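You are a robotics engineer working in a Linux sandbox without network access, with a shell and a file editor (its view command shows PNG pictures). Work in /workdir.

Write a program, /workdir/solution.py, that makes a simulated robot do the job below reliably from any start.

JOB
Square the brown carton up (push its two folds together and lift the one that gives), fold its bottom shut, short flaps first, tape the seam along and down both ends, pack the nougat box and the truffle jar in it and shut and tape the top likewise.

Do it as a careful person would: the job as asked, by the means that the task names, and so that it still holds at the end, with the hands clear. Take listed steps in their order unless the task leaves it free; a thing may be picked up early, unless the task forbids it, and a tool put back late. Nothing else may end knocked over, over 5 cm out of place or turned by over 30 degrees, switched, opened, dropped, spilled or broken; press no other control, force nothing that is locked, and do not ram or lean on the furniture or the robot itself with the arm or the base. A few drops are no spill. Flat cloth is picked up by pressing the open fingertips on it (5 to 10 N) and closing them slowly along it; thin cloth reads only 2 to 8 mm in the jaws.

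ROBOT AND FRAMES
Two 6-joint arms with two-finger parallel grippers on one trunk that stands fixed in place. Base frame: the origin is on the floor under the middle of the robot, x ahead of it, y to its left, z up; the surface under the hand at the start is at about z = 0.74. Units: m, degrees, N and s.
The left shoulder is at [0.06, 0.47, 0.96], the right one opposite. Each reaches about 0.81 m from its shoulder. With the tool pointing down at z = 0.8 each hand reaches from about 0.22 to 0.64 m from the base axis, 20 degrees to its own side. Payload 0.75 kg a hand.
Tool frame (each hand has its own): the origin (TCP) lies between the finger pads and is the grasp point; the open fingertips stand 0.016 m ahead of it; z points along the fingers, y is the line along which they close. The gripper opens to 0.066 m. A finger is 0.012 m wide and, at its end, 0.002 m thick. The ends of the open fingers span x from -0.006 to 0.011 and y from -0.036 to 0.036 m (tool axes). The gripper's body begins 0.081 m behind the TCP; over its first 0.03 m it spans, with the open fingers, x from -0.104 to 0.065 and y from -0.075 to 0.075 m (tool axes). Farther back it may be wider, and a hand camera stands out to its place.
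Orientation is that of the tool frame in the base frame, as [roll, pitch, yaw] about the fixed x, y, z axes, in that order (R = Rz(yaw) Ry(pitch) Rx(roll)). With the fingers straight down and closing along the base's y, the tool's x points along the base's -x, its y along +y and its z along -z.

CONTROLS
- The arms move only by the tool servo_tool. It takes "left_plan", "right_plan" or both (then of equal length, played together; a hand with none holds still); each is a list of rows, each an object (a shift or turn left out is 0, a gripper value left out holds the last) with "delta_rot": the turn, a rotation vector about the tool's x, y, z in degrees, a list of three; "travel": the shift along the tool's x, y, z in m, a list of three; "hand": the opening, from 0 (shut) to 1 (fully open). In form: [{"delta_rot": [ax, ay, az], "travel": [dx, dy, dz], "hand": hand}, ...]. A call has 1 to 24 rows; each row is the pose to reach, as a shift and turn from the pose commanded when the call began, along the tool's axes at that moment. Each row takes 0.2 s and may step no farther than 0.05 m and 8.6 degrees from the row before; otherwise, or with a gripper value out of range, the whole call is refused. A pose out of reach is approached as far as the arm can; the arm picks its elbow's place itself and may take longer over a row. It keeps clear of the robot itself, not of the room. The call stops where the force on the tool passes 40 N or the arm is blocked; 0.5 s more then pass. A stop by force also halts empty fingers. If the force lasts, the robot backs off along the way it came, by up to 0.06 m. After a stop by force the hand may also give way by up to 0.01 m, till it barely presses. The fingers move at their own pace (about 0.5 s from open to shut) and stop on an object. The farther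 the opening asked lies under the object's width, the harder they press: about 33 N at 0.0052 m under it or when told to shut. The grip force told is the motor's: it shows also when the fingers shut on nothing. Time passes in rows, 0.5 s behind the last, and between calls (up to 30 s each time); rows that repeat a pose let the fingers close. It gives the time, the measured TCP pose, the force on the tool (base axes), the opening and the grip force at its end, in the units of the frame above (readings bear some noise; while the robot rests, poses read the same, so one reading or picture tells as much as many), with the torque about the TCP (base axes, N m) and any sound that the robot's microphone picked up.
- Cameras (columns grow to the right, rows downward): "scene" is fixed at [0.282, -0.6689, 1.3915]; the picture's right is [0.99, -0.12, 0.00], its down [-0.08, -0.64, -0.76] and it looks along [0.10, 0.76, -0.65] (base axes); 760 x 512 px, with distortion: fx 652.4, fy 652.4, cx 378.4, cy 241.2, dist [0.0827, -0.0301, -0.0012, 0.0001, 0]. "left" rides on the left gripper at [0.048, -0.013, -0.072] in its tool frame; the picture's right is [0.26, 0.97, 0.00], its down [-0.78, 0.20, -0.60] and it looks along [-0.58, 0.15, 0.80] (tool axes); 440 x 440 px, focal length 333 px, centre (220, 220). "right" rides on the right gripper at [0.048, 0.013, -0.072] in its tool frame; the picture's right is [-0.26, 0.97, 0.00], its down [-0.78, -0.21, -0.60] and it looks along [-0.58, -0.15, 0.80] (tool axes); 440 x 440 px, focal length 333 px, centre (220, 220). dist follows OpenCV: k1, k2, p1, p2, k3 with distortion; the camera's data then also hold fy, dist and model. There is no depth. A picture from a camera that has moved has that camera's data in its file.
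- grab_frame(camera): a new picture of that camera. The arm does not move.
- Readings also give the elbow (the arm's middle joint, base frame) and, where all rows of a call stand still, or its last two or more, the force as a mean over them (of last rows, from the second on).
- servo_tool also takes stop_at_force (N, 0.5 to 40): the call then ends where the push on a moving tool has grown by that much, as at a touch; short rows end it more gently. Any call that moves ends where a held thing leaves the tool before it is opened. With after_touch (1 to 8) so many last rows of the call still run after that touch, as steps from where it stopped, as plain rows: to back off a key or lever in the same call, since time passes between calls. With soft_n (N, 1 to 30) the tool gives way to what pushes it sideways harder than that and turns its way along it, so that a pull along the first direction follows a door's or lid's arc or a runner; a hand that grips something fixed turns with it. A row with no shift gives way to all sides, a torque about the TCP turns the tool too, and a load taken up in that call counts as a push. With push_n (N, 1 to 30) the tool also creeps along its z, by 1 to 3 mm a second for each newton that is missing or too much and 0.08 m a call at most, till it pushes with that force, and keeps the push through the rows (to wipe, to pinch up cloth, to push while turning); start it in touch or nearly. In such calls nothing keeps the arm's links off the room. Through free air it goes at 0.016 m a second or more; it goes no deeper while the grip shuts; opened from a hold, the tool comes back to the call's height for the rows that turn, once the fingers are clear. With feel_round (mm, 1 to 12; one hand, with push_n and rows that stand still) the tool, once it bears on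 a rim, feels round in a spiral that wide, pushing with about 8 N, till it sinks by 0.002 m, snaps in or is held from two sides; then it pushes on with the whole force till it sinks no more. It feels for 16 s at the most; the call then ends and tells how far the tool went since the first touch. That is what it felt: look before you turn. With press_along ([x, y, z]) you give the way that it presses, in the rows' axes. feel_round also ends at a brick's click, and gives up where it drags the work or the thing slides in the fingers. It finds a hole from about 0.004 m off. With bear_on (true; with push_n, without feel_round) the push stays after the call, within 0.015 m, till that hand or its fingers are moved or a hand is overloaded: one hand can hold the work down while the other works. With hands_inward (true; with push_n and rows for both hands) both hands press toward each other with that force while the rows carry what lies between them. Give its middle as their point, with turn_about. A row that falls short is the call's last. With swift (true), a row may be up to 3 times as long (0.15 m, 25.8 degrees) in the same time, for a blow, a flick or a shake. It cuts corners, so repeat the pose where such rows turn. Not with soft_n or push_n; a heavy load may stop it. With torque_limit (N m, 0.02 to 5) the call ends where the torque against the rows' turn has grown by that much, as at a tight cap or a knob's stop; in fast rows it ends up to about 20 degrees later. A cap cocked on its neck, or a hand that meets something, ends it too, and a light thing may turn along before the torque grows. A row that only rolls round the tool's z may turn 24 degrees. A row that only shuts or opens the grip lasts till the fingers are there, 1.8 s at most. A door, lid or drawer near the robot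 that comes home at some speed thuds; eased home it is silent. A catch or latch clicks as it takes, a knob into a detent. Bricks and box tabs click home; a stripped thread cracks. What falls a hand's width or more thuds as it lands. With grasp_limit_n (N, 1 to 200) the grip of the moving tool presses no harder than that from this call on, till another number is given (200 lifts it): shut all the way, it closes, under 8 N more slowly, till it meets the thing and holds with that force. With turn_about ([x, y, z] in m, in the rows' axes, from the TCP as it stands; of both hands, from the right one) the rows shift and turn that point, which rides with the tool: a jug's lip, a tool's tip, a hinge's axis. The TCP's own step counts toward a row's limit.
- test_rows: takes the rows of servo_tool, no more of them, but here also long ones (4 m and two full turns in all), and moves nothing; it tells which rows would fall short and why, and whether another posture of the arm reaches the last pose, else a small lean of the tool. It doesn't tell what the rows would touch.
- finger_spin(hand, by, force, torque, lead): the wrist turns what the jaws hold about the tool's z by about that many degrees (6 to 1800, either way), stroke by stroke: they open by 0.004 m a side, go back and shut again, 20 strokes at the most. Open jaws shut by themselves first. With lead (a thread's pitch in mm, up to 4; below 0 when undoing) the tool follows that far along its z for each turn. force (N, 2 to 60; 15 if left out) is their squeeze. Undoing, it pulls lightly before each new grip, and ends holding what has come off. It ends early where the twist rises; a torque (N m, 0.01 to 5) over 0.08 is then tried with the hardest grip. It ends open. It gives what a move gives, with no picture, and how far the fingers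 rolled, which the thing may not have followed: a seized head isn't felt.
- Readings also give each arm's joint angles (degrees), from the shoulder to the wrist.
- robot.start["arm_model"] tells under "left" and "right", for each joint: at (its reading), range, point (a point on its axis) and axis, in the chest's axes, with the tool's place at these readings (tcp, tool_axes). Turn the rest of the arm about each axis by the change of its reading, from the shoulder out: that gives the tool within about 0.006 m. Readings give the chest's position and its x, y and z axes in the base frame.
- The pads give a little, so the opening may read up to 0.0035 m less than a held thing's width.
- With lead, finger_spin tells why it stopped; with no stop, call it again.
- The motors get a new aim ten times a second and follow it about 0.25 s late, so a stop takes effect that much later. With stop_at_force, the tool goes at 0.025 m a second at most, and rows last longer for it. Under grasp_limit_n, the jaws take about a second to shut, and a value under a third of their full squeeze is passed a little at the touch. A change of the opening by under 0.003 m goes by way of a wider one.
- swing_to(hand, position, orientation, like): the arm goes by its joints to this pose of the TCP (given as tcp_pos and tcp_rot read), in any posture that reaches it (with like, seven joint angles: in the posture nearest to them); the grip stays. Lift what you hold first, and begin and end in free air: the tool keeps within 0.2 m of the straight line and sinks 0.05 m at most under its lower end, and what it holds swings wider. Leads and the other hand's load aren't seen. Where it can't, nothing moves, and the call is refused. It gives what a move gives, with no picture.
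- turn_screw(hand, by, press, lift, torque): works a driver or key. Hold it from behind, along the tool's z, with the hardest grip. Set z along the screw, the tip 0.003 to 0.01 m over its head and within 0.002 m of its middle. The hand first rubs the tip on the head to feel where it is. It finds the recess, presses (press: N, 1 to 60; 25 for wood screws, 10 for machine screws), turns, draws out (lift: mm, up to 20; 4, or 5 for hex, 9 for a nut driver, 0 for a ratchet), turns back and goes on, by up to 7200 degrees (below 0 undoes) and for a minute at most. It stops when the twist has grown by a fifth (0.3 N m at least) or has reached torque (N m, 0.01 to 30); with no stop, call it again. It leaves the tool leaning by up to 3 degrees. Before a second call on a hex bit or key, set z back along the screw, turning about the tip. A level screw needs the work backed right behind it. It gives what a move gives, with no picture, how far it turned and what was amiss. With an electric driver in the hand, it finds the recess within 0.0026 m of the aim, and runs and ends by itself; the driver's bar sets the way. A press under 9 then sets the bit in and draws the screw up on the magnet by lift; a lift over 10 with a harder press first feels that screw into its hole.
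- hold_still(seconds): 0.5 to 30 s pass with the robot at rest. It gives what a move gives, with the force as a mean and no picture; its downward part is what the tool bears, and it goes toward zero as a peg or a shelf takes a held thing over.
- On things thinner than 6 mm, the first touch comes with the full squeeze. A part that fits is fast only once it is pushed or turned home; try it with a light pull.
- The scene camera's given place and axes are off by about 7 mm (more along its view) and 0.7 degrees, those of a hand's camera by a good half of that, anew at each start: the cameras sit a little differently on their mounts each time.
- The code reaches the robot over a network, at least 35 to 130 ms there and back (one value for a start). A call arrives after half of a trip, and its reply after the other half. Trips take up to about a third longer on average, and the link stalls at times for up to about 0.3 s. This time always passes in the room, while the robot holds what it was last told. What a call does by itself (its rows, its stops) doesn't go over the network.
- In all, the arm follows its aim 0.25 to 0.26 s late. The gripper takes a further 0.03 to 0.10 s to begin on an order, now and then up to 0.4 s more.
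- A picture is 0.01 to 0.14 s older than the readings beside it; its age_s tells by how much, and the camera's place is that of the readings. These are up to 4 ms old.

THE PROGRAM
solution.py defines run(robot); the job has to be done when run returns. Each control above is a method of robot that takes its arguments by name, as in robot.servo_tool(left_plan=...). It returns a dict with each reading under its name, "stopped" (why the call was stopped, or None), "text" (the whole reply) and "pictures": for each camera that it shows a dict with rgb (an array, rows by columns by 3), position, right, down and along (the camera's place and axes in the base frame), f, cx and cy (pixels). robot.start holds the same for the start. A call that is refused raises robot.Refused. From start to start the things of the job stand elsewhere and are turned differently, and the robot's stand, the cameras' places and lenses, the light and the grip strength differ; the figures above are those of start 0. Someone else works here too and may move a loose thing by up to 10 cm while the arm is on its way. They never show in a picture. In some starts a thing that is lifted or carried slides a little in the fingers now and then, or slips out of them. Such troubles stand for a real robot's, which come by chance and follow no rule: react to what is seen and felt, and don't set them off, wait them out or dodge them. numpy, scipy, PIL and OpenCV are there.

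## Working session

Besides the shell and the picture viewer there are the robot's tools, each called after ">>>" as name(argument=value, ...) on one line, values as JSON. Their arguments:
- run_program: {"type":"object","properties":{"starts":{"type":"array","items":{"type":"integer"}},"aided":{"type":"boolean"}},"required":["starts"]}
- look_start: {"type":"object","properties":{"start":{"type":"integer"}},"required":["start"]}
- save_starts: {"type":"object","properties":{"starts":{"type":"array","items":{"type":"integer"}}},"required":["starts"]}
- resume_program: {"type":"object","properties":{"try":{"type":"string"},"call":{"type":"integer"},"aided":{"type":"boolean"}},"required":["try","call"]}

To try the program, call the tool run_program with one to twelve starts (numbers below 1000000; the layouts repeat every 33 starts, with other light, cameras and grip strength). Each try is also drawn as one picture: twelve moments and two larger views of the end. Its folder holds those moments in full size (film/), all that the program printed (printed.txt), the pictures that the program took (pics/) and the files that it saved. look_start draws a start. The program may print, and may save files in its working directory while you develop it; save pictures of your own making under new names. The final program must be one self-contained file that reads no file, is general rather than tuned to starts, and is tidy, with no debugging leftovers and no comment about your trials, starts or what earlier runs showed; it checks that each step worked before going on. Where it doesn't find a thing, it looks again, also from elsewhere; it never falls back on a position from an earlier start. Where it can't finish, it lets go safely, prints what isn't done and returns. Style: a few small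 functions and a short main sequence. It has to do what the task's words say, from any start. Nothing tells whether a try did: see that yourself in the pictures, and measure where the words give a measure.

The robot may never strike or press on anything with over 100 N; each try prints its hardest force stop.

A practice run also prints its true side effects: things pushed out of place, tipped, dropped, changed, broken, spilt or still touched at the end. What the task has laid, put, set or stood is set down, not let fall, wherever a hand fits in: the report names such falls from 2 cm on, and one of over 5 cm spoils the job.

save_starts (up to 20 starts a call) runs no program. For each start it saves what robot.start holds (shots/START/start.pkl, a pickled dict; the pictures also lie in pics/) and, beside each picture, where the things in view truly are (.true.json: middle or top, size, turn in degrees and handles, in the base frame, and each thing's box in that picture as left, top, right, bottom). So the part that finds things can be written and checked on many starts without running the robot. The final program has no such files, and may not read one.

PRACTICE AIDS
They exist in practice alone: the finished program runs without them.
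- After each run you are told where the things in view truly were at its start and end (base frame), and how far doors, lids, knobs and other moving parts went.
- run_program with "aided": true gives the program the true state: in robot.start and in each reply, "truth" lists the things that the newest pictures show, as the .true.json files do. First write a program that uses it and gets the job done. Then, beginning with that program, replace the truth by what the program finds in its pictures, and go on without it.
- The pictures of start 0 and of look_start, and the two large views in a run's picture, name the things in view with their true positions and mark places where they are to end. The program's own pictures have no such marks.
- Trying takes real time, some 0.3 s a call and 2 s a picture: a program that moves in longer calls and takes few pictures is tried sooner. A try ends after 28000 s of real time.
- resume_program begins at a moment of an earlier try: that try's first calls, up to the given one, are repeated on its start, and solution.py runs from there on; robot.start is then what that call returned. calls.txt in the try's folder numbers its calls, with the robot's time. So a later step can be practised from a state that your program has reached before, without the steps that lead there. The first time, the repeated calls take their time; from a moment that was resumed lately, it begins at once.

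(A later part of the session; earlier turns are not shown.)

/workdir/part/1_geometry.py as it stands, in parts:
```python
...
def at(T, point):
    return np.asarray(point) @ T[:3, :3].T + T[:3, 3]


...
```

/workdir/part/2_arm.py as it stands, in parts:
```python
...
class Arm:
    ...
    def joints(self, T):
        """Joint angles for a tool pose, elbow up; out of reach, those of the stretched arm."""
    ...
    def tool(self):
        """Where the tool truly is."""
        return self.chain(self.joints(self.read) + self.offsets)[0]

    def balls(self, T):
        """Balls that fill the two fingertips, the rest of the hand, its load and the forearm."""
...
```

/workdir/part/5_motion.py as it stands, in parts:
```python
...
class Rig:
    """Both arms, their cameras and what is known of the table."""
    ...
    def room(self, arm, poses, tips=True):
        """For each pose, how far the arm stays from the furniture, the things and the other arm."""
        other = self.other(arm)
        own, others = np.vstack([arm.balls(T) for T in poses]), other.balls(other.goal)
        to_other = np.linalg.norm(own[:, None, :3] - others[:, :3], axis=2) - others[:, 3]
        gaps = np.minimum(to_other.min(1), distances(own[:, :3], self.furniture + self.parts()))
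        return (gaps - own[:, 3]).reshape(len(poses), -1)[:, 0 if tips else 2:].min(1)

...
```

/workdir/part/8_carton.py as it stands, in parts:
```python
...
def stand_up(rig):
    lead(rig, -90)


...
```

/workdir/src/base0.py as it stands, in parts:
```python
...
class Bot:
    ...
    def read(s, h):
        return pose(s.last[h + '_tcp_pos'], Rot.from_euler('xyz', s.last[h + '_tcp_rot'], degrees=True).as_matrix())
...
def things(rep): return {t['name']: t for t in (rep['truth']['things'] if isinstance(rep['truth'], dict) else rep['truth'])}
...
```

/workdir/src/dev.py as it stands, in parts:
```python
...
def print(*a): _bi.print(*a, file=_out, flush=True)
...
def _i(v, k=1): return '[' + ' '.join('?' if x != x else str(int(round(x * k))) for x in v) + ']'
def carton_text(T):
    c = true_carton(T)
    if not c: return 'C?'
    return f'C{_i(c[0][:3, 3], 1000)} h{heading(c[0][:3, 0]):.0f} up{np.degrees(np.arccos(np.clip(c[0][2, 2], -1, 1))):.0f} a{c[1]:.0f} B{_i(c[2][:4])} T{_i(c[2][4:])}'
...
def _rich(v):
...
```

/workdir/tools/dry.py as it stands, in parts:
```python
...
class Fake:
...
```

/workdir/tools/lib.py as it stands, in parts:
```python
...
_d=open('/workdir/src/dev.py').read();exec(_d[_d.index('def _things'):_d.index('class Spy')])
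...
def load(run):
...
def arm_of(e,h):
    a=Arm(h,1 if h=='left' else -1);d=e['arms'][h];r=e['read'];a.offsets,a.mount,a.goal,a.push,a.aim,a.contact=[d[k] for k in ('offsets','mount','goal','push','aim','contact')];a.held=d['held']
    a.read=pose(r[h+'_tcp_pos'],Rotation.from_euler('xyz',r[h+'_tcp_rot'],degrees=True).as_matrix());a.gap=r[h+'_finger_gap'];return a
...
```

```bash
cd /workdir && cat part/9_tape.py part/9z_main.py src/dev.py tools/mk.sh
```

```text
# ---------------------------------------------------------------- taping

ROLLER, TAIL = 0.012, 0.042  # the roller's radius; how far the tape goes down each end
END = LENGTH / 2 + BOARD + ROLLER  # from the carton's middle to the roller on an end wall
SLANT = 35  # of the fingers on the handle; the gun's weight may pull it on to 53
HANDLE = np.array([-0.19, 0.034, 0, 0, SLANT, 0])


def gun_grip(state):
    """The tool's pose in the gun's frame: its place, and its turns about x, y and z."""
    return pose(state[:3], rot([state[3], 0, state[5]]) @ lean(X, -state[4]))


def grip_seen(rig, eye, expected=HANDLE):
    """How far the gun has slid and drooped in the right hand, by that hand's camera or the other."""
    view, = rig.look([eye])
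    tool, near = rig.right.tool(), eye is rig.right
    spread = np.array([0.01, 0.001 * near, 0.003, near, 4, near])

    def parts(state):
        return gun_parts(tool @ np.linalg.inv(gun_grip(state)), GLOSSY if near else TAPE)

    def merit(change):
        return agreement([view], parts(expected + change * spread)) - 0.01 * np.linalg.norm(change)

    change = max(product(range(-5, 1), [0], [0], [0], range(-1, 6), [0]), key=merit)
    state = fit([view], Shape("held gun", parts, spread, 0), expected + change * spread)
    if agreement([view], parts(state)) < 0.65:
        raise Trouble("the tape gun does not sit in the hand")
    carry(rig.right, GUN, rig.right.held[1], moved(gun_grip(state), 0.029 * Z))
    return state


def take_gun(rig):
    arm, grip = rig.right, pose(GRIPS[GUN].point, lean(X, -SLANT))
    watch(rig, GUN, [arm])
    close_on(rig, arm, GUN, grip)
    lift(rig, arm, GUN, grip, 0.19)


def lay_gun_down(rig):
    """Set the drooping roller on the table, then lower the handle round it."""
    arm, place, foot = rig.right, rig.right.held[1], np.array([ROLLER, 0, -0.029])
    rig.travel(arm, on_table(place, 0.19) @ gun_grip(HANDLE))
    state = grip_seen(rig, arm)
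    path = [on_table(place, 0.029) @ pose(foot + rot(Y, droop) @ (state[:3] - foot), lean(X, -SLANT))
            for droop in np.linspace(state[4] - SLANT, 0, 6)]
    rig.move({arm: [moved(path[0], 0.04 * Z), path[0]]}, 0.06)
    arm.weight = 0
    rig.move({arm: path[1:]}, 0.05)
    let_go(rig, arm, GUN, place, 0.1)


def pressing(top, out, aside, tilt, height, force):
    """A waypoint with the open fingertips over the carton's top, so far from its middle."""
    return top @ placing(FINGERTIP + 0.008 * X, aside * out + height * Z, lean(out, tilt)), -force * Z


def hold_shut(rig, top):
    """Press both long flaps down near one end, a finger on each."""
    arm = rig.left
    rig.grip([arm], OPEN)
    come_to(rig, {arm: pressing(top, -X, 0.05, 55, 0.06, 0)})
    for angle in range(50, 91, 10):
        arm.opening = WIDTH + BOARD - 0.108 * sin(angle)
        rig.move({arm: [pressing(top, -X, 0.05, 55, 0.054 * cos(angle), 0.3 * (angle - 40))]}, 0.04)
    rig.move({arm: [(arm.goal, -20 * Z)]})


def hold_aside(rig, top):
    """Leave the seam free and hold the carton down beside it."""
    arm = rig.left
    rig.move({arm: [arm.goal, moved(arm.goal, 0.05 * Z)]})
    rig.grip([arm], OPEN)
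    rig.travel(arm, pressing(top, Y, 0.08, 50, 0.07, 0)[0])
    rig.move({arm: [pressing(top, Y, 0.058, 50, *stage) for stage in ((0.02, 0), (0, 0), (0, 20))]}, 0.05)


def rolling(top, state, x, z, slope, push_x=0, push_z=0):
    """A waypoint with the roller in the plane of the seam; at the far end the gun may lean back."""
    aside = np.interp(x, [0.084, END], [0, max(0, state[4] - 50)])
    gun = top @ pose([x, 0, z], rot(X, aside) @ rot(Y, slope) @ rot(X, 90))
    return gun @ gun_grip(state), top[:3, :3] @ [push_x, 0, push_z]


def draw_tape(rig, top):
    """Roll the tape up the far end, along the seam and down the near end, and cut it there."""
    arm, state = rig.right, grip_seen(rig, rig.right)

    def roll(*stages):
        rig.move({arm: [rolling(top, state, *stage) for stage in stages]}, 0.04)

    rig.travel(arm, rolling(top @ pose(-0.1 * Y), state, END + 0.03, 0.028, 85)[0])
    hold_shut(rig, top)
    roll((END + 0.017, 0.028, 84))
    state = grip_seen(rig, rig.left, state)
    arm.contact = np.linalg.inv(gun_grip(state))[:3, 3]
    rig.heard = ""
    for force in (7.5, 9, 11):
        if "rip" not in rig.heard:
            roll((END + 0.025, -TAIL, 92), (END + 0.003, -TAIL, 99), (END, -TAIL, 99, -force),
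                 (END, -0.009, 99, -force), (END, -0.006, 98))
    roll((END + 0.003, 0.022, 88), (0.087, 0.022, 78), (0.084, ROLLER, 76, -1, -6),
         (0.03, ROLLER, 70, -1, -6))
    hold_aside(rig, top)
    roll((-0.04, ROLLER, 55, -1, -6), (-0.092, ROLLER, 40, -1, -6), (-0.102, 0.013, 38),
         (-END - 0.014, ROLLER, 35), (-END - 0.014, -0.017, 35), (-END, -0.017, 35, 6.5),
         (-END, -TAIL, 35, 6.5, -1), (-END, -TAIL, 46, 6), (-END, -TAIL, 56, 4),
         (-END - 0.03, -TAIL, 56))
    roll((-END - 0.03, 0.03, 60))
    arm.contact = FINGERTIP
    rig.move({rig.left: [rig.left.goal, moved(rig.left.goal, 0.08 * Z + 0.04 * top[:3, 1])]})


def shows_tape(view, points, across):
    """At which of these points a strip is warmer in colour than the card on both sides of it."""
    rgb = cv2.blur(view.rgb, (5, 5)) + 4
    pixels = view.pixels(points + np.outer([-0.01, 0.01, -0.045, 0.045], across)[:, None])
    warmth = cv2.remap(np.log(rgb[..., 0] / rgb[..., 2]), np.float32(pixels), None, cv2.INTER_LINEAR)
    return warmth[:2].min(0) - warmth[2:].max(0) > 0.08


def check_tape(rig):
    """Look at the seam and at both ends."""
    state = watch(rig, CARTON, rig.arms)
    ends, across, covered = hinges(rig, state, 1), on_table(state)[:3, 1], False
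    seam = np.linspace(*[hinge.middle + 0.005 * Z for hinge in ends.values()], 14)[1:-1]
    for arm, (_, edge, out) in ends.items():
        poses = islice(viewpoints(rig, arm, edge, 0.22), 60)
        rig.travel(arm, max(poses, key=lambda T: unit((T @ arm.mount)[:3, 3] - edge) @ out))
        view, = rig.look([arm])
        rig.travel(arm, arm.home)
        covered |= shows_tape(view, seam, across)
        if shows_tape(view, edge - np.outer([0.008, 0.016, 0.024], Z), across).mean() < 1:
            raise Trouble("the tape does not go down an end")
    if covered.mean() < 0.8:
        raise Trouble("the tape does not cover the seam")


def tape(rig):
    state = watch(rig, CARTON, rig.arms)
    take_gun(rig)
    draw_tape(rig, carton_pose(state) @ pose(0.052 * Z))
    rig.things[CARTON][UPPER:] = 90
    rig.travel(rig.left, rig.left.home)
    lay_gun_down(rig)
    check_tape(rig)


# ---------------------------------------------------------------- the job

TRIES = 4
STEPS = [("finding the things", survey), ("moving the tape gun aside", ready_gun),
         ("moving the truffle jar aside", partial(put_aside, shape=JAR)),
         ("moving the nougat box aside", partial(put_aside, shape=NOUGAT)), ("lining up", line_up),
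         ("squaring the carton", square), ("standing it up", stand_up),
         ("folding the short bottom flaps", fold_short_flaps), ("turning the carton", turn_for_taping),
         ("folding the long bottom flaps", fold_long_flaps), ("taping the bottom", tape),
         ("turning the carton over", turn_over), ("spreading the long flaps", spread_flaps),
         ("packing the nougat box", partial(pack, shape=NOUGAT)),
         ("packing the truffle jar", partial(pack, shape=JAR)),
         ("folding the short top flaps", fold_short_flaps),
         ("folding the long top flaps", fold_long_flaps), ("taping the top", tape),
         ("putting the tape gun back", tidy_up)]


def back_off(rig):
    """Take the hands off the work and put back what they hold."""
    rig.relax()
    for arm in rig.arms:
        arm.contact = FINGERTIP
        if not arm.held:
            rig.grip([arm], min(OPEN, arm.gap + 0.012))
        rig.move({arm: [moved(arm.goal, 0.03 * Z - 0.04 * arm.goal[:3, 2])]}, 0.05)
    for arm in rig.arms:
        if arm.held and arm.held[0] == GUN:
            lay_gun_down(rig)
        elif arm.held:
            set_down(rig, arm, arm.held[1], on_table(arm.held[1]) @ arm.held[2])
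        rig.travel(arm, arm.home)


def works(rig, name, step):
    try:
        step(rig)
    except (Trouble, rig.robot.Refused) as trouble:
        print(f"While {name}: {trouble}.")
        return False
    return True


def attempt(rig, name, step):
    for _ in range(TRIES):
        if works(rig, name, step):
            return True
        if not any(works(rig, "backing off", back_off) for _ in range(TRIES)):
            break
    return False


def run(robot):
    rig = Rig(robot)
    for i, (name, step) in enumerate(STEPS):
        if not attempt(rig, name, step):
            print("Not done:", ", ".join(name for name, _ in STEPS[i:]))
            break


# ================================================================ DEV WRAPPER
import pickle as _pk, sys as _sys, glob as _glob, builtins as _bi, traceback as _tb, time as _time
np.set_printoptions(precision=3, suppress=True, linewidth=220)
_out = open('out.txt', 'w'); TRIES = DEV.get('tries', 2)
def print(*a): _bi.print(*a, file=_out, flush=True)
def _things(rep):
    t = rep.get('truth') or []
    return {x['name']: x for x in (t['things'] if isinstance(t, dict) else t)}
def true_carton(T):
    a = next((t['now'] if 'back' not in n else 180 - t['now'] for n, t in T.items() if 'wall' in n), None)
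    if a is None: return None
    P = []; Q = []
    for w, W in zip(['front', 'right', 'back', 'left'], walls(a)):
        for name, key, p in ((f'brown carton {w} wall' if w != 'front' else 'brown carton', 'centre', W.middle), (f'brown carton {w} bottom flap', 'pivot', W.middle + W.height * Z), (f'brown carton {w} top flap', 'pivot', W.middle - W.height * Z)):
            if name in T: P.append(p); Q.append(T[name][key])
    if len(P) < 4: return None
    P = np.array(P); Q = np.array(Q); R = Rotation.align_vectors(Q - Q.mean(0), P - P.mean(0))[0].as_matrix()
    fl = [T.get(f'brown carton {w} {e} flap', {}).get('now', np.nan) for e in ('bottom', 'top') for w in ['front', 'right', 'back', 'left']]
    return pose(Q.mean(0) - R @ P.mean(0), R), a, np.array(fl)
def _i(v, k=1): return '[' + ' '.join('?' if x != x else str(int(round(x * k))) for x in v) + ']'
def carton_text(T):
    c = true_carton(T)
    if not c: return 'C?'
    return f'C{_i(c[0][:3, 3], 1000)} h{heading(c[0][:3, 0]):.0f} up{np.degrees(np.arccos(np.clip(c[0][2, 2], -1, 1))):.0f} a{c[1]:.0f} B{_i(c[2][:4])} T{_i(c[2][4:])}'
class Spy:
    def __init__(s, robot): s.r = robot; s.start = robot.start; s.Refused = robot.Refused; s.n = 0; s.log = []; s.rig = None; s.truth = _things(robot.start); s.t = 0
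    def __getattr__(s, name):
        def call(**kw):
            rep = getattr(s.r, name)(**kw); s.n += 1; s.truth = _things(rep); s.t = rep.get('t', s.t)
            f = _sys._getframe(1); st = []
            while f and f.f_code.co_name not in ('attempt', 'run'): st.append(f'{f.f_code.co_name}:{f.f_lineno}'); f = f.f_back
            e = dict(n=s.n, kind=name, stack=st[::-1], truth=s.truth, cam=kw.get('camera'), rep={k: v for k, v in rep.items() if k not in ('pictures', 'truth')})
            if s.rig: e['arms'] = {a.name: dict(goal=a.goal, push=a.push, aim=a.aim, offsets=a.offsets, mount=a.mount, contact=a.contact, table=a.table_colour, held=a.held and (a.held[0].name,) + tuple(a.held[1:])) for a in s.rig.arms}; e['things'] = {k.name: v.copy() for k, v in s.rig.things.items()}
            s.log.append(e)
            if name == 'servo_tool' and (rep['stopped'] or (any(x.split(':')[0] in DEV.get('snap', ()) for x in st) and not any(x.split(':')[0] in ('travel', 'watch', 'find') for x in st))): s.grab_frame(camera='scene')
            return rep
        return call
_SH = {s.name: s for s in (FLAT, CARTON, NOUGAT, JAR, GUN)}
def _plain(v):
    if isinstance(v, Shape): return ('__shape', v.name)
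    if isinstance(v, Part): return ('__part', tuple(v))
    if isinstance(v, View): return ('__view', {k: x for k, x in v.__dict__.items() if k not in ('arm', 'rgb')})
    if isinstance(v, dict): return {_plain(k): _plain(x) for k, x in v.items()}
    if isinstance(v, tuple) and hasattr(v, '_fields'): return ('__nt', (type(v).__name__, [_plain(x) for x in v]))
    if isinstance(v, (list, tuple)): return type(v)(_plain(x) for x in v)
    return v
def _rich(v):
    if isinstance(v, tuple) and len(v) == 2 and isinstance(v[0], str):
        if v[0] == '__shape': return _SH[v[1]]
        if v[0] == '__part': return Part(*v[1])
        if v[0] == '__nt': return globals()[v[1][0]](*_rich(v[1][1]))
        if v[0] == '__view': o = View.__new__(View); o.__dict__.update(v[1]); return o
    if isinstance(v, dict): return {_rich(k): _rich(x) for k, x in v.items()}
    if isinstance(v, (list, tuple)): return type(v)(_rich(x) for x in v)
    return v
_locate = locate
def locate(views, shape, guess, *a):
    t0 = _time.process_time(); state, score = _locate(views, shape, guess, *a); T = _spy.truth; tr = ''
    _spy.log[-1].setdefault('fits', []).append((shape.name, np.array(guess), state, score, len(views)))
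    if _sys._getframe(1).f_code.co_name == 'calibrate' and score > .9: return state, score
    if 'carton' in shape.name: tr = carton_text(T)
    for n, t in T.items():
        if shape.name in n and 'carton' not in n: tr = f"err {_i((at(on_table(state), [-.1425, .0515, 0] if 'gun' in n else [0, 0, 0]) - t['centre'])[:2], 1000)} yaw {t['yaw']} tilt {t['tilt']} z {t['centre'][2]}"
    print(f'#{_spy.n} {shape.name} {_i(state[:2], 1000)} {_i(state[2:])} s={score:.2f} ({_time.process_time() - t0:.0f}s) | {tr}')
    return state, score
_grip_seen = grip_seen; _agreement = agreement
def agreement(*a):
    global _last
    _last = _agreement(*a); return _last
def grip_seen(rig, eye, *a):
    try: s = _grip_seen(rig, eye, *a)
    except Trouble: print(f'#{_spy.n} GRIP {eye.name} failed {_last:.2f}'); raise
    print(f'#{_spy.n} GRIP {eye.name} {_i(s[:3], 1000)} {_i(s[3:])} {_last:.2f}'); return s
def run(robot):
    global _spy
    spy = _spy = Spy(robot); first = 0
    if robot.start.get('t', 1) > 0:
        key = (robot.start['t'], robot.start['left_tcp_pos'], robot.start['right_tcp_pos'])
        cs = [(np.abs(np.hstack(_pk.load(open(f, 'rb'))) - np.hstack(key)).sum(), f) for f in sorted(_glob.glob('/workdir/runs/*/key*.pkl'))]
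        d, f = min(cs); print('resume', f, d); c = _rich(_pk.load(open(f.replace('key', 'ckpt'), 'rb')))
        relax = Rig.relax; Rig.relax = lambda s: None; rig = Rig(spy); Rig.relax = relax
        rig.__dict__.update(c['rig']); spy.n = c['n']; first = DEV.get('first', c['i'])
        for a, d in zip(rig.arms, c['arms']): a.__dict__.update(d)
    else: rig = Rig(spy)
    spy.rig = rig
    try:
        for i, (name, *step) in list(enumerate(STEPS))[first:DEV.get('last', 99) + 1]:
            if not attempt(rig, name, *step): print('FAILED', name); break
            rig.wait(); r = spy.log[-1]['rep']
            _pk.dump((r['t'], r['left_tcp_pos'], r['right_tcp_pos']), open(f'key{i + 1}.pkl', 'wb'))
            _pk.dump(_plain(dict(i=i + 1, n=spy.n, rig={k: v for k, v in rig.__dict__.items() if k not in ('robot', 'arms', 'left', 'right')}, arms=[a.__dict__ for a in rig.arms])), open(f'ckpt{i + 1}.pkl', 'wb'))
            print(f'DONE {i} {name} call={spy.n} t={spy.t:.0f} {carton_text(spy.truth)}')
            if i == 0: print('site', rig.site, 'back', rig.furniture[-1].frame[0, 3] - .205, [a.offsets.round(1) for a in rig.arms])
    except Exception: print('CRASH', _tb.format_exc()[-900:])
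    finally:
        spy.grab_frame(camera='scene'); print('END', spy.n, carton_text(spy.truth)); _pk.dump(spy.log, open('log.pkl', 'wb'))
#!/bin/bash
# usage: mk.sh "dict(last=3,snap=['square'])"  |  mk.sh final
cd /workdir; cat part/*.py > solution.py
if [ "$1" != final ]; then echo "DEV = ${1:-dict()}" >> solution.py; cat src/dev.py >> solution.py; fi
python3 -m py_compile solution.py && wc -l solution.py; date +%T
```

```bash
cd /workdir && cat tools/item.py tools/lib.py tools/tr.py tools/pic.py tools/calls.py tools/s.sh tools/o.sh; ls runs | tail -14; cat runs/067_start25/out.txt | cut -c1-170 | head -70
```

```text
# usage: item.py RUN name from to : true track of a thing
exec(open('/workdir/tools/lib.py').read())
last=None
for e in load(sys.argv[1]):
    if int(sys.argv[3])<=e['n']<=int(sys.argv[4]):
        g=next((v for k,v in e['truth'].items() if sys.argv[2] in k),None)
        s=g and f"{_i(g['centre'],1000)} yaw{g['yaw']} tilt{g['tilt']}"
        if s!=last or e['rep'].get('heard'): print(e['n'],'>'.join(x.split(':')[0] for x in e['stack'] if not x.startswith(('move','send','<')))[-40:],s,'gap',e['read']['left_finger_gap'],e['read']['right_finger_gap'],e['rep'].get('heard',''))
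        last=s
import glob,pickle,time,sys,os
exec(''.join(open(f).read() for f in sorted(glob.glob('/workdir/part/*.py'))))
_d=open('/workdir/src/dev.py').read();exec(_d[_d.index('def _things'):_d.index('class Spy')])
np.set_printoptions(precision=3,suppress=True,linewidth=200)
sys.path.insert(0,'/workdir/tools');from mont import mont
SH={s.name:s for s in (FLAT,CARTON,NOUGAT,JAR,GUN)}
PAL=np.uint8([[200,120,60],[220,220,220],[150,190,190],[70,130,190],[90,60,150],[0,120,255],[0,255,255],[0,0,255],[0,200,0],[0,0,0]])
def load(run):
    run=glob.glob(f'/workdir/runs/*{run}')[0];L=pickle.load(open(run+'/log.pkl','rb'));G=[e for e in L if e['kind']=='grab_frame']
    P=sorted(glob.glob(run+'/pics/*.png'),key=lambda f:int(os.path.basename(f).split('_')[0]))[-len(G):]
    for e,f in zip(G,P): assert f.endswith(e['cam']+'.png'),(f,e['cam'],len(G),len(P));e['file']=f
    last=None
    for e in L:
        if 'left_tcp_pos' in e['rep']: last=e['rep']
        e['read']=last
    return L
def arm_of(e,h):
    a=Arm(h,1 if h=='left' else -1);d=e['arms'][h];r=e['read'];a.offsets,a.mount,a.goal,a.push,a.aim,a.contact=[d[k] for k in ('offsets','mount','goal','push','aim','contact')];a.held=d['held']
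    a.read=pose(r[h+'_tcp_pos'],Rotation.from_euler('xyz',r[h+'_tcp_rot'],degrees=True).as_matrix());a.gap=r[h+'_finger_gap'];return a
def view_of(L,e):
    a=arm_of(e,e['cam']);a.table_colour=L[-1]['arms'][a.name]['table'];return View(a,dict(rgb=cv2.imread(e['file'])[:,:,::-1].copy(),f=332.7,cx=220,cy=220))
def views_at(L,n,k): return [view_of(L,e) for e in [e for e in L if e['n']<=n and e['cam'] in ('left','right')][-k:]]
def draw(v,parts=None,classes=False):
    im=np.ascontiguousarray(PAL[v.colours] if classes else np.uint8(v.rgb[:,:,::-1]))
    if parts:
        for p in outline(v,parts)[2]:
            if np.abs(p).max()<1e4: cv2.circle(im,(int(round(p[0])),int(round(p[1]))),1,(0,255,0),-1)
    return im
# usage: tr.py run from to   : trace of servo calls
exec(open('/workdir/tools/lib.py').read())
L=load(sys.argv[1]);a,b=int(sys.argv[2]),int(sys.argv[3]);hs=[h for h in('left','right') if len(sys.argv)<5 or h[0] in sys.argv[4]]
for e in L:
    if a<=e['n']<=b and e['kind']=='servo_tool' and (e['rep']['stopped'] or not any(s.startswith(('travel','watch')) for s in e['stack'])):
        st=[s for s in e['stack'] if not s.startswith(('move','send','sweep'))];o=''
        for h in hs:
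            A=arm_of(e,h);p=at(A.tool(),A.contact);o+=f" {h[0]}{_i(p,1000)}d{_i(p-at(A.goal,A.contact),1000)}"
        print(f"#{e['n']} {st[-1].split(':')[0][:9]}{o} {carton_text(e['truth'])} {e['rep'].get('heard','')} {e['rep']['stopped'] or ''}")
# usage: pic.py cols scale [c=l,t,r,b] RUN:n,n,n ...   pictures by call number (nearest at or after n)
exec(open('/workdir/tools/lib.py').read())
A=sys.argv[3:];crop=None
if A[0].startswith('c='): crop=[int(x) for x in A.pop(0)[2:].split(',')]
ims=[]
for a in A:
    r,ns=a.split(':');L=load(r)
    for n in ns.split(','):
        e=next(e for e in L if e['n']>=int(n) and 'file' in e);im=cv2.imread(e['file'])
        if crop and e['cam']=='scene': im=im[crop[1]:crop[3],crop[0]:crop[2]].copy()
        cv2.putText(im,f"{r[-10:]} #{e['n']}",(3,12),0,0.4,(0,255,255),1);ims.append(im)
mont(ims,'/workdir/view/a.jpg',int(sys.argv[1]),float(sys.argv[2]))
exec(open('/workdir/tools/lib.py').read())
fn=sys.argv[1]
for r in sys.argv[2:]:
    print(r+':'+','.join(str(e['n']) for e in load(r) if e['kind']=='grab_frame' and len(e['stack'])>2 and [s for s in e['stack'] if not s.startswith(('look','<list'))][-1].startswith(fn)),end=' ')
#!/bin/bash
# usage: s.sh [run]: one-line summary for each start, with troubles
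cd /workdir; r=${1:-$(ls runs | tail -1 | cut -d_ -f1)}
for d in runs/$r*; do echo "== ${d#runs/} $(grep DONE $d/out.txt | tail -1 | cut -c1-60 | sed 's/ C[[?].*//')"; grep -E "While|FAILED|CRASH|Error|Not done" $d/out.txt | cut -c1-200; done; date +%T
#!/bin/bash
# usage: o.sh [run] [grep pattern] [tail]
cd /workdir; r=${1:-$(ls runs | tail -1 | cut -d_ -f1)}; [ "$r" = . ] && r=$(ls runs | tail -1 | cut -d_ -f1)
for d in runs/$r*; do echo "== $d"; grep -E "${2:-.}" $d/out.txt | tail -${3:-40} | cut -c1-230; done; date +%T
065_start3
066_start3
067_start12
067_start14
067_start15
067_start16
067_start17
067_start18
067_start20
067_start21
067_start22
067_start23
067_start25
067_start27
#116 tape gun [627 -411] [3] s=0.92 (30s) | err [-5 -3] yaw 3.0 tilt 0 z 0.769
#116 nougat box [508 273] [19 0] s=0.97 (4s) | err [-3 -2] yaw 19.0 tilt 0 z 0.757
#116 truffle jar [478 -213] [-10 0] s=0.95 (6s) | err [-4 -4] yaw -63.0 tilt 0 z 0.776
DONE 0 finding the things call=117 t=237 C?
site [ 0.36 -0.02] back 0.6899038105676664 [array([ 0.1,  0.1, -0.2, -1.3,  0.4,  0.7]), array([ 0.9,  0.2,  0.2, -3.5,  0.9, -1. ])]
#121 tape gun [626 -413] [3] s=0.94 (0s) | err [-6 -5] yaw 3.0 tilt 0 z 0.769
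#126 tape gun [623 -410] [4] s=0.97 (0s) | err [-9 -3] yaw 3.0 tilt 0 z 0.769
#136 tape gun [633 -567] [-19] s=0.93 (0s) | err [-6 -4] yaw -19.0 tilt 0 z 0.769
DONE 1 moving the tape gun aside call=137 t=271 C?
#141 truffle jar [477 -215] [-10 0] s=0.94 (0s) | err [-5 -6] yaw -63.0 tilt 0 z 0.776
#146 truffle jar [479 -213] [-10 0] s=0.97 (0s) | err [-3 -4] yaw -63.0 tilt 0 z 0.776
#158 truffle jar [360 -571] [0 0] s=0.98 (0s) | err [-6 -4] yaw 127.0 tilt 0 z 0.776
DONE 2 moving the truffle jar aside call=159 t=310 C?
#163 nougat box [510 271] [18 0] s=0.98 (0s) | err [-1 -4] yaw 19.0 tilt 0 z 0.757
#168 nougat box [511 273] [19 0] s=0.99 (0s) | err [0 -2] yaw 19.0 tilt 0 z 0.757
#179 nougat box [508 391] [0 0] s=0.97 (0s) | err [-2 -3] yaw 180.0 tilt 0 z 0.757
DONE 3 moving the nougat box aside call=180 t=346 C[418 -3 745] h-77 up90 a2 B[0 ? ? 0] T[0 ? ? 0]
#187 flat carton [416 -7] [-78 0 0 0] s=0.99 (0s) | C[418 -3 746] h-78 up90 a2 B[0 0 0 0] T[0 0 0 0]
#192 flat carton [414 -5] [-78 0 0 0] s=0.98 (0s) | C[418 -3 746] h-78 up90 a2 B[0 0 0 0] T[0 0 0 0]
#202 flat carton [364 -20] [-90 0 0 0] s=0.99 (0s) | C[367 -17 746] h-90 up90 a2 B[0 0 0 0] T[0 0 0 0]
DONE 4 lining up call=203 t=396 C[367 -17 746] h-90 up90 a2 B[0 0 0 0] T[0 0 0 0]
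#209 flat carton [364 -20] [-90 0 0 0] s=0.99 (0s) | C[367 -17 746] h-90 up90 a2 B[0 0 0 0] T[0 0 0 0]
#214 flat carton [363 -20] [-91 0 0 0] s=0.99 (0s) | C[367 -17 746] h-90 up90 a2 B[0 0 0 0] T[0 0 0 0]
#234 carton [362 9] [-91 90 92 0 -4 0 -2 -1] s=0.99 (0s) | C[364 13 814] h-91 up90 a92 B[0 0 0 0] T[1 0 0 0]
DONE 5 squaring the carton call=235 t=465 C[364 13 814] h-91 up90 a92 B[0 0 0 0] T[1 0 0 0]
#241 carton [362 10] [-91 90 92 0 -4 -1 -2 0] s=0.99 (0s) | C[364 13 814] h-91 up90 a92 B[0 0 0 0] T[1 0 0 0]
#256 carton [383 17] [-105 0 78 0 1 0 3 -3] s=0.97 (5s) | C[385 21 861] h-104 up0 a77 B[1 0 1 -1] T[2 0 0 0]
#256 carton [383 17] [-104 0 78 0 1 0 3 -3] s=0.97 (0s) | C[385 21 861] h-104 up0 a77 B[1 0 1 -1] T[2 0 0 0]
DONE 6 standing it up call=257 t=508 C[385 21 861] h-104 up0 a77 B[1 0 1 -1] T[2 0 0 0]
#263 carton [383 17] [-104 0 78 0 1 2 2 -2] s=0.97 (0s) | C[385 21 861] h-104 up0 a77 B[1 0 1 -1] T[2 0 0 0]
#263 carton [383 17] [-104 0 78 0 1 2 2 -2] s=0.97 (0s) | C[385 21 861] h-104 up0 a77 B[1 0 1 -1] T[2 0 0 0]
#288 carton [419 -1] [-28 0 65 0 0 83 0 83] s=0.93 (6s) | C[422 2 861] h-27 up0 a65 B[-1 1 -1 1] T[0 0 1 0]
#288 carton [419 -1] [-28 0 66 0 0 4 0 3] s=0.98 (1s) | C[422 2 861] h-27 up0 a65 B[-1 1 -1 1] T[0 0 1 0]
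While folding the short bottom flaps: a flap does not stay where it was folded.
#302 carton [419 -1] [-28 0 65 0 0 4 0 3] s=0.99 (1s) | C[422 2 861] h-27 up0 a65 B[-1 1 -1 1] T[0 0 1 0]
#302 carton [419 -1] [-28 0 65 0 0 4 0 3] s=0.99 (1s) | C[422 2 861] h-27 up0 a65 B[-1 1 -1 1] T[0 0 1 0]
#328 carton [405 -15] [36 0 51 0 1 83 1 77] s=0.91 (5s) | C[408 -12 861] h36 up0 a50 B[2 1 0 -1] T[0 -1 1 0]
#328 carton [405 -15] [36 0 51 0 1 3 2 0] s=0.96 (0s) | C[408 -12 861] h36 up0 a50 B[2 1 0 -1] T[0 -1 1 0]
While folding the short bottom flaps: a flap does not stay where it was folded.
#342 carton [405 -16] [36 0 50 0 1 3 1 1] s=0.96 (1s) | C[408 -12 861] h36 up0 a50 B[2 1 0 -1] T[0 -1 1 0]
#342 carton [405 -16] [36 0 50 0 1 3 1 2] s=0.96 (0s) | C[408 -12 861] h36 up0 a50 B[2 1 0 -1] T[0 -1 1 0]
#369 carton [355 -28] [73 0 52 0 2 78 0 82] s=0.81 (5s) | C[357 -24 861] h73 up0 a52 B[1 1 0 0] T[1 -1 1 -1]
#369 carton [355 -28] [73 0 52 0 2 3 -1 -1] s=0.94 (0s) | C[357 -24 861] h73 up0 a52 B[1 1 0 0] T[1 -1 1 -1]
While folding the short bottom flaps: a flap does not stay where it was folded.
FAILED folding the short bottom flaps
END 378 C[357 -24 861] h73 up0 a52 B[1 1 0 0] T[? ? ? -1]
```

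```bash
cd /workdir && python3 - <<'E'
import sys
exec(open('/workdir/tools/lib.py').read())
L=load('067_start25')
for e in L:
    if 235<=e['n']<=290:
        st='>'.join(x.split(':')[0] for x in e['stack'] if not x.startswith(('move','send','<')))[-36:]
        o=''
        for h in ('left','right'):
            A=arm_of(e,h);p=at(A.tool(),A.contact);o+=f" {h[0]}{_i(p,1000)} g{A.gap*1000:.0f}"
        if e['kind']=='servo_tool': print(e['n'],st,o,carton_text(e['truth']),e['rep'].get('heard',''))
E
python3 tools/pic.py 4 0.9 067_start25:240,241,245,255
```

```text
236 works>stand_up>lead>watch>travel  l[293 184 1032] g66 r[296 -164 1033] g66 C[364 13 814] h-91 up90 a92 B[0 0 0 0] T[1 0 0 0] 
237 works>stand_up>lead>watch>travel  l[293 184 1032] g66 r[295 -155 1031] g66 C[364 13 814] h-91 up90 a92 B[0 0 0 0] T[1 0 0 0] 
238 works>stand_up>lead>watch>grip  l[293 184 1032] g66 r[295 -155 1031] g66 C[364 13 814] h-91 up90 a92 B[0 0 0 0] T[1 0 0 0] 
242 works>stand_up>lead>travel  l[292 185 1032] g66 r[222 4 884] g65 C[340 24 832] h-91 up107 a101 B[8 0 16 0] T[1 0 0 0] 
245 works>stand_up>lead>grip  l[292 185 1032] g66 r[226 1 878] g40 C[375 18 814] h-91 up90 a92 B[1 0 2 -1] T[1 0 0 0] 
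246 works>stand_up>lead  l[292 185 1032] g66 r[272 -2 897] g40 C[375 17 814] h-91 up90 a92 B[1 0 2 -1] T[1 0 0 0] 
247 works>stand_up>lead>grip  l[292 185 1032] g66 r[272 -1 900] g4 C[380 17 815] h-93 up88 a89 B[1 0 -11 -1] T[2 0 0 0] 
248 works>stand_up>lead  l[292 185 1032] g66 r[463 -48 991] g6 C[436 -8 871] h-93 up16 a77 B[1 0 4 -1] T[12 0 0 0] 
249 works>stand_up>lead>grip  l[292 185 1032] g66 r[431 -32 956] g40 C[385 21 861] h-104 up0 a77 B[1 0 1 -1] T[2 0 0 0] 
250 works>stand_up>lead  l[292 185 1032] g66 r[431 -34 1005] g40 C[385 21 861] h-104 up0 a77 B[1 0 1 -1] T[2 0 0 0] 
251 nd_up>lead>check_carton>watch>travel  l[292 155 1081] g66 r[431 -34 1005] g40 C[385 21 861] h-104 up0 a77 B[1 0 1 -1] T[2 0 0 0] 
252 nd_up>lead>check_carton>watch>travel  l[293 154 1082] g66 r[293 -183 1081] g40 C[385 21 861] h-104 up0 a77 B[1 0 1 -1] T[2 0 0 0] 
253 tand_up>lead>check_carton>watch>grip  l[292 154 1082] g66 r[293 -183 1081] g66 C[385 21 861] h-104 up0 a77 B[1 0 1 -1] T[2 0 0 0] 
258 works>fold_short_flaps>watch>travel  l[313 191 1081] g66 r[292 -184 1081] g66 C[385 21 861] h-104 up0 a77 B[1 0 1 -1] T[2 0 0 0] 
259 works>fold_short_flaps>watch>travel  l[313 191 1081] g66 r[315 -146 1079] g66 C[385 21 861] h-104 up0 a77 B[1 0 1 -1] T[2 0 0 0] 
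260 works>fold_short_flaps>watch>grip  l[313 191 1081] g66 r[315 -146 1079] g66 C[385 21 861] h-104 up0 a77 B[1 0 1 -1] T[2 0 0 0] 
264 orks>fold_short_flaps>come_to>travel  l[450 147 1015] g66 r[315 -145 1080] g66 C[385 21 861] h-104 up0 a77 B[1 0 1 -1] T[2 0 0 0] 
265 orks>fold_short_flaps>come_to>travel  l[450 147 1016] g66 r[318 -112 1015] g66 C[385 21 861] h-104 up0 a77 B[1 0 1 -1] T[2 0 0 0] 
269 works>fold_short_flaps>come_to  l[442 132 962] g66 r[324 -98 961] g66 C[385 21 861] h-104 up0 a77 B[1 0 1 -1] T[2 0 0 0] 
270 works>fold_short_flaps>sweep  l[432 113 956] g66 r[334 -79 956] g66 C[385 21 861] h-104 up0 a77 B[1 0 1 -1] T[2 0 0 0] 
271 works>fold_short_flaps>sweep  l[422 95 955] g66 r[344 -63 955] g66 C[371 26 861] h-85 up0 a61 B[0 3 0 5] T[1 0 0 0] 
272 works>fold_short_flaps>sweep  l[411 74 944] g66 r[355 -42 940] g66 C[360 34 861] h-66 up0 a39 B[-2 4 -2 4] T[0 0 0 0] 
273 works>fold_short_flaps>sweep  l[404 58 920] g66 r[364 -24 914] g66 C[379 24 861] h-42 up0 a30 B[-1 2 -1 2] T[0 0 -1 0] 
274 works>fold_short_flaps>sweep  l[407 57 913] g66 r[367 -20 905] g66 C[385 25 861] h-39 up0 a28 B[-1 2 -1 2] T[-3 0 0 0] 
275 works>fold_short_flaps>sweep  l[416 83 945] g66 r[350 -48 946] g66 C[388 22 888] h-47 up2 a54 B[-1 1 -1 1] T[-1 0 -1 0] 
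276 works>fold_short_flaps>sweep  l[419 90 928] g66 r[346 -56 926] g66 C[387 22 861] h-48 up0 a59 B[-1 1 -1 1] T[0 0 -1 0] 
277 works>fold_short_flaps>sweep  l[414 78 914] g66 r[354 -43 910] g66 C[398 16 861] h-37 up0 a56 B[-1 1 -1 1] T[-1 0 0 0] 
278 works>fold_short_flaps>sweep  l[427 91 913] g66 r[350 -55 886] g66 C[415 7 866] h-37 up4 a71 B[-1 1 -1 1] T[-1 0 2 0] 
280 works>fold_short_flaps>sweep  l[416 80 916] g66 r[353 -46 903] g66 C[423 3 861] h-28 up0 a68 B[-1 1 -1 1] T[-1 0 1 0] 
281 works>fold_short_flaps>sweep  l[415 79 925] g66 r[351 -47 922] g66 C[422 2 861] h-27 up0 a65 B[-1 1 -1 1] T[0 0 1 0] 
282 works>fold_short_flaps>check_flaps  l[424 98 997] g66 r[341 -66 997] g66 C[422 2 861] h-27 up0 a65 B[-1 1 -1 1] T[0 0 1 0] 
283 short_flaps>check_flaps>watch>travel  l[314 191 1076] g66 r[342 -66 1000] g66 C[422 2 861] h-27 up0 a65 B[-1 1 -1 1] T[0 0 1 0] 
284 short_flaps>check_flaps>watch>travel  l[314 192 1076] g66 r[317 -148 1072] g66 C[422 2 861] h-27 up0 a65 B[-1 1 -1 1] T[0 0 1 0] 
285 d_short_flaps>check_flaps>watch>grip  l[314 192 1076] g66 r[317 -148 1073] g66 C[422 2 861] h-27 up0 a65 B[-1 1 -1 1] T[0 0 1 0] 
```

```bash
cd /workdir && sed -n 238,246p runs/067_start25/calls.txt | cut -c1-300; python3 - <<'E'
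import sys
exec(open('/workdir/tools/lib.py').read())
L=load('067_start25')
for e in L:
    if 242<=e['n']<=245:
        print(e['n'],e['kind'],e['rep'].get('t'),carton_text(e['truth']))
        A=arm_of(e,'right');print(' tool',_i(A.tool()[:3,3],1000),'goal',_i(A.goal[:3,3],1000),'q',A.joints(A.goal).round(0),'read',A.joints(A.read).round(0), e['read'].get('right_contact_force'))
        print(A.goal[:3,:3].round(2))
        if e['n']==242: print(e['rep']['text'][:900])
E
ls runs/067_start25/film
```

```text
238 468.1 s servo_tool
239 469.1 s hold_still
240 469.2 s grab_frame
241 469.2 s grab_frame
242 475.9 s servo_tool
243 476.9 s hold_still
244 476.9 s grab_frame
245 478.2 s servo_tool
246 479.9 s servo_tool
242 servo_tool 475.9 C[340 24 832] h-91 up107 a101 B[8 0 16 0] T[1 0 0 0]
 tool [208 -1 889] goal [214 -6 884] q [ 93.  31. 109. -89.  63.  55.] read [ 93.  31. 108. -86.  62.  56.] [-1.7, 1.8, 8.6]
[[ 0.3  -0.38  0.87]
 [-0.94  0.01  0.33]
 [-0.13 -0.92 -0.36]]
t: 475.9
left_tcp_pos: [0.2939, 0.1906, 1.0467]
left_tcp_rot: [178.9, 14.2, 101.2]
left_contact_force: [3.5, -4.9, 1.0]
left_wrist_torque: [-0.09, -0.13, 0.01]
left_finger_gap: 0.066
left_gripper_force: 0.0
left_joint angles: [46.4, -7.2, 0.0, 101.9, 7.0, 72.8, -33.6]
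left_elbow: [0.0752, 0.454, 1.2649]
right_tcp_pos: [0.2133, -0.0088, 0.8825]
right_tcp_rot: [-113.1, 10.1, -75.0]
right_contact_force: [-1.7, 1.8, 8.6]
right_wrist_torque: [0.0, -0.13, -0.18]
right_finger_gap: 0.0653
right_gripper_force: 0.1
right_joint angles: [92.9, 30.8, 0.0, 108.4, -86.4, 62.4, 56.0]
right_elbow: [0.0501, -0.2651, 1.1871]
right joints allow a turn about the tool's z of: [120.0, -50.0]
chest position: [-0.0001, 0.0, 0.9601]
chest axes: [[1.0, 0.0, 0.0001], [0.0, 1.0, 0.0], [-0.0001, 0.0, 1.0]]
243 hold_still 476.9 C[340 24 833] h-91 up108 a102 B[8 0 16 -1] T[1 0 0 0]
 tool [208 -1 889] goal [214 -6 884] q [ 93.  31. 109. -89.  63.  55.] read [ 93.  31. 109. -87.  62.  56.] [-3.1, 1.0, 7.3]
[[ 0.3  -0.38  0.87]
 [-0.94  0.01  0.33]
 [-0.13 -0.92 -0.36]]
244 grab_frame None C[340 24 833] h-91 up108 a102 B[8 0 16 -1] T[1 0 0 0]
 tool [208 -1 889] goal [214 -6 884] q [ 93.  31. 109. -89.  63.  55.] read [ 93.  31. 109. -87.  62.  56.] [-3.1, 1.0, 7.3]
[[ 0.3  -0.38  0.87]
 [-0.94  0.01  0.33]
 [-0.13 -0.92 -0.36]]
245 servo_tool 478.2 C[375 18 814] h-91 up90 a92 B[1 0 2 -1] T[1 0 0 0]
 tool [213 -4 883] goal [214 -6 884] q [ 93.  31. 109. -89.  63.  55.] read [ 92.  31. 109. -86.  62.  56.] [-0.2, 1.2, 2.3]
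[[ 0.3  -0.38  0.87]
 [-0.94  0.01  0.33]
 [-0.13 -0.92 -0.36]]
00_0s.png
01_24s.png
02_62s.png
03_87s.png
04_115s.png
05_178s.png
06_250s.png
07_356s.png
08_442s.png
09_552s.png
10_762s.png
11_794s.png
```

View /workdir/view/a.jpg

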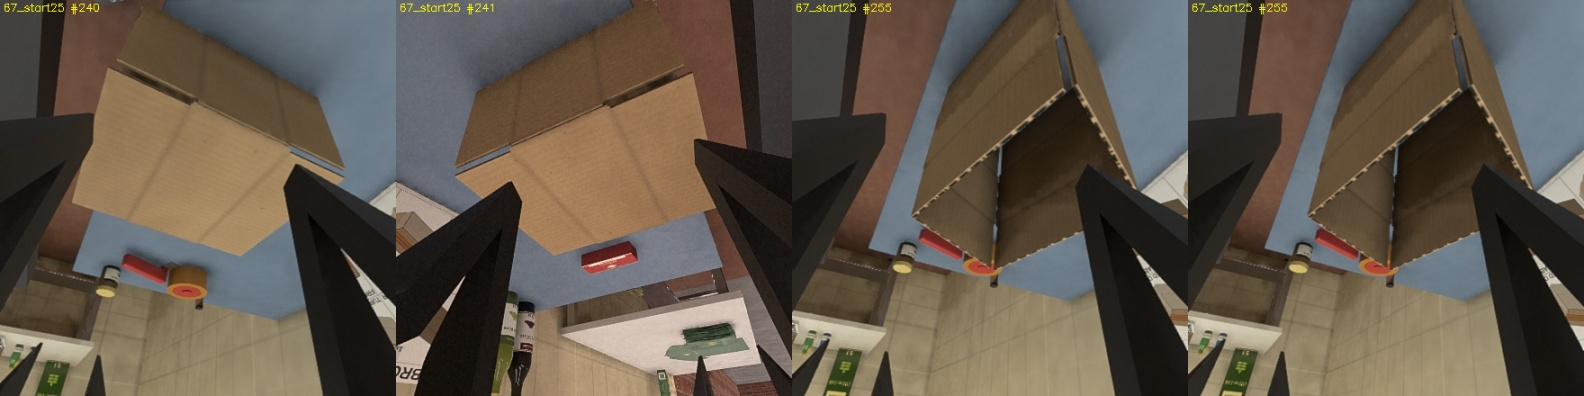

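```bash
cd /workdir && cat tools/dry.py | cut -c1-220
```

```text
# kinematic dry run: dry.py start...
exec(open('/workdir/tools/lib.py').read())
import json,traceback
class Fake:
    class Refused(Exception): pass
    def __init__(s,st): s.start=st;s.rig=None;s.worst={};s.t=0
    def rep(s):
        if not s.rig: return s.start
        d={'stopped':None,'text':'','heard':'rip, rip, rip, snap'}
        for a in s.rig.arms:
            f=sys._getframe();g=a.opening
            while f:
                if f.f_code.co_name=='close_on' and g==0 and f.f_locals['arm'] is a: g=GRIPS[f.f_locals['shape']].width
                if f.f_code.co_name=='lead' and g==0: g=.002
                f=f.f_back
            if a.held and g==0: g=GRIPS[a.held[0]].width
            d.update({a.name+'_tcp_pos':a.goal[:3,3],a.name+'_tcp_rot':Rotation.from_matrix(a.goal[:3,:3]).as_euler('xyz',degrees=True),a.name+'_finger_gap':g,a.name+'_joint angles':0})
        return d
    def swing_to(s,**k): return s.rep()
    def hold_still(s,seconds): s.t+=seconds;return s.rep()
    def servo_tool(s,**k):
        for n,rows in k.items():
            P=[np.eye(4)]+[pose(r['travel'],rot(r['delta_rot'])) for r in rows];m=np.max([apart(a,b)/[.05,8.6] for a,b in zip(P,P[1:])])
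            if m>.97: print('  ROW',where(),n,round(m,2))
        s.t+=len(rows)*.2+.6;return s.rep()
def where():
    f=sys._getframe(2);st=[]
    while f and f.f_code.co_name not in('attempt','<module>'): st.append(f.f_code.co_name);f=f.f_back
    return '>'.join(x for x in st[::-1] if x not in('move','mv','sweep','send','tv'))
_mv=Rig.move;_tv=Rig.travel
def mv(s,paths,*a,**k):
    for arm,p in paths.items():
        P=[arm.goal]+[w[0] if isinstance(w,tuple) else w for w in p];e=arm.ease(P);key=(where(),arm.name[0])
        if e<LIM and 'travel' not in key[0]:
            q=np.array([arm.joints(T) for T in P]);j=np.minimum(q-USEFUL_RANGE[:,0],USEFUL_RANGE[:,1]-q).min(0).argmin()
            s.robot.worst[key]=min(s.robot.worst.get(key,(99,)),(round(e),f'q{j}'))
        B=np.vstack([arm.balls(T) for T in P]);d=(distances(B[:,:3],s.furniture[1:2])-B[:,3]).min()
        if d<.005: k2=(where(),arm.name[0]+' PLATE');s.robot.worst[k2]=min(s.robot.worst.get(k2,(99,)),(round(d*1000),'mm'))
    return _mv(s,paths,*a,**k)
Rig.move=mv;Rig.look=lambda s,arms:[None]*len(arms);LIM=float(os.environ.get('LIM',5))
def find(rig,shape,arms,*a,**k): return rig.things[shape]
def glance(*a): pass
def shows_tape(v,p,a): return np.ones(len(p),bool)
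def grip_seen(rig,*a): return np.array([-.193,.034,0,0,float(os.environ.get("DROOP",50)),0])
def locate(v,shape,g,*a): return g,1
if os.path.exists('/workdir/tools/dry_extra.py'): exec(open('/workdir/tools/dry_extra.py').read())
EDGE=dict(enumerate([.18,.21,.24,.1,.17,.22,.27,.28,.26,.27,.32,.21,.27,.23,.26,.27,.27,.21,.22,.33,.22,.21,.23,.31,.23,.25,.26,.27,.22,.18,.25,.18,.21]))
for i in map(int,sys.argv[1:]):
    st=pickle.load(open(f'/workdir/shots/{i}/start.pkl','rb'));T={}
    for f in glob.glob(f'/workdir/shots/{i}/pics/*.true.json'): T.update(_things({'truth':json.load(open(f))}))
    r=Fake(st);rig=Rig(r);r.rig=rig;C=true_carton(T)[0];j=T['truffle jar'];n=T['nougat box'];g=T.get('red tape gun',dict(centre=[.5,j['centre'][1]-.17,0],yaw=5))
    rig.things={FLAT:np.r_[C[:2,3],heading(C[:3,0]),0,0,0],JAR:np.r_[j['centre'][:2],np.zeros(len(JAR.spread)-2)],NOUGAT:np.r_[n['centre'][:2],n['yaw'],np.zeros(len(NOUGAT.spread)-3)],GUN:np.r_[(g['centre']+rot(Z,g['yaw'
    is_table=lambda rig,p:(p[:,0]>EDGE[i])&((p[:,0]<max(EDGE[i]+.34,C[0,3]+.14))|(np.abs(p[:,1])>.25))&(np.abs(p[:,1])<.62)
    rig.gun_home=rig.things[GUN];choose_site(rig)
    if 'SITE' in os.environ: rig.site=np.array(eval(os.environ['SITE']))
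    for a in rig.arms: rig.travel(a,a.home)
    for name,step,*args in STEPS[1:]:
        try: step(rig,*args)
        except Trouble as e: print('  TROUBLE',name,e,[f'{f.name}:{f.lineno}' for f in traceback.extract_tb(e.__traceback__)][1:]);break
    print(i,rig.site,'t=%d'%r.t,'; '.join(f'{k[0]} {k[1]} {v[0]} {v[1]}' for k,v in r.worst.items()))
```

```bash
cd /workdir && cat > tools/ck.py <<'E'
# helpers: rebuild a Rig from a checkpoint, with a kinematic fake robot
_dd=open('/workdir/tools/dry.py').read();exec(_dd[:_dd.index('def where')]);where=lambda:''
exec(_d[_d.index('_SH = '):_d.index('_locate = ')])
def rig_at(run,i):
    run=glob.glob(f'/workdir/runs/*{run}')[0];c=_rich(pickle.load(open(f'{run}/ckpt{i}.pkl','rb')))
    r=Fake(pickle.load(open('/workdir/shots/0/start.pkl','rb')));rig=Rig(r);r.rig=rig;rig.__dict__.update(c['rig'])
    for a,d in zip(rig.arms,c['arms']): a.__dict__.update(d)
    return rig
E
OMP_NUM_THREADS=1 python3 - <<'E'
import sys
exec(open('/workdir/tools/ck.py').read())
for run in ['067_start25','067_start12','067_start14','067_start15','067_start17','067_start20','067_start27']:
    L=load(run);rig=rig_at(run,6)
    e=next(e for e in L if 'fits' in e and any(s.startswith('stand_up') for s in e['stack']))
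    st=e['fits'][-1][2]
    def find(rig,shape,arms): rig.things[shape]=st;return st
    def glance(*a): raise StopIteration
    mv=Rig.move
    def show(s,paths,*a):
        if sys._getframe(2).f_code.co_name=='lead':
            for arm,p in paths.items():
                rm=s.room(arm,p)
                print(run,arm.name,len(p),'room',_i(rm[-9:],1000), 'after:',carton_text(L[e['n']-L[0]['n']+1]['truth']))
                if '25' in run:
                  for T,r in list(zip(p,rm))[-9:]: b=arm.balls(T);print('   ',_i(b[0,:3],1000),_i(b[1,:3],1000),round(r*1000),_i(arm.joints(T)))
        return mv(s,paths,*a)
    Rig.move=show
    try: stand_up(rig)
    except StopIteration: pass
    Rig.move=mv
E
```

```text
067_start25 right 22 room [103 101 87 71 53 36 12 5 2] after: C[340 24 832] h-91 up107 a101 B[8 0 16 0] T[1 0 0 0]
    [333 -143 1058] [296 -129 1000] 103 [77 7 103 -59 77 22]
    [327 -126 1052] [294 -113 992] 101 [79 9 104 -63 76 26]
    [320 -108 1042] [289 -97 981] 87 [81 12 105 -67 75 30]
    [311 -90 1030] [282 -79 967] 71 [83 14 105 -71 73 34]
    [300 -71 1014] [273 -61 950] 53 [85 17 106 -74 71 38]
    [287 -52 995] [261 -44 930] 36 [87 20 107 -78 70 42]
    [272 -34 971] [247 -28 907] 12 [89 24 108 -82 67 46]
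    [255 -18 944] [229 -15 879] 5 [91 27 108 -86 65 50]
    [237 -5 913] [210 -5 848] 2 [93 31 109 -89 63 55]
067_start12 right 22 room [58 52 40 30 25 24 25 14 2] after: C[367 13 814] h-90 up90 a92 B[0 0 0 0] T[0 0 0 0]
067_start14 right 22 room [33 31 30 30 30 31 22 12 2] after: C[369 10 814] h-89 up90 a90 B[0 0 0 0] T[0 0 0 0]
067_start15 right 22 room [59 49 38 28 17 11 14 21 2] after: C[364 0 814] h-91 up90 a91 B[0 0 0 0] T[0 0 0 0]
067_start17 right 22 room [36 31 27 24 24 26 26 14 2] after: C[361 2 814] h-91 up90 a92 B[0 0 0 0] T[0 0 0 0]
067_start20 right 22 room [32 30 28 28 29 30 25 14 2] after: C[359 4 814] h-91 up90 a90 B[0 0 0 0] T[0 0 0 0]
067_start27 right 22 room [39 39 32 26 20 15 12 7 2] after: C[360 10 814] h-90 up90 a91 B[0 0 0 0] T[1 0 0 0]
```

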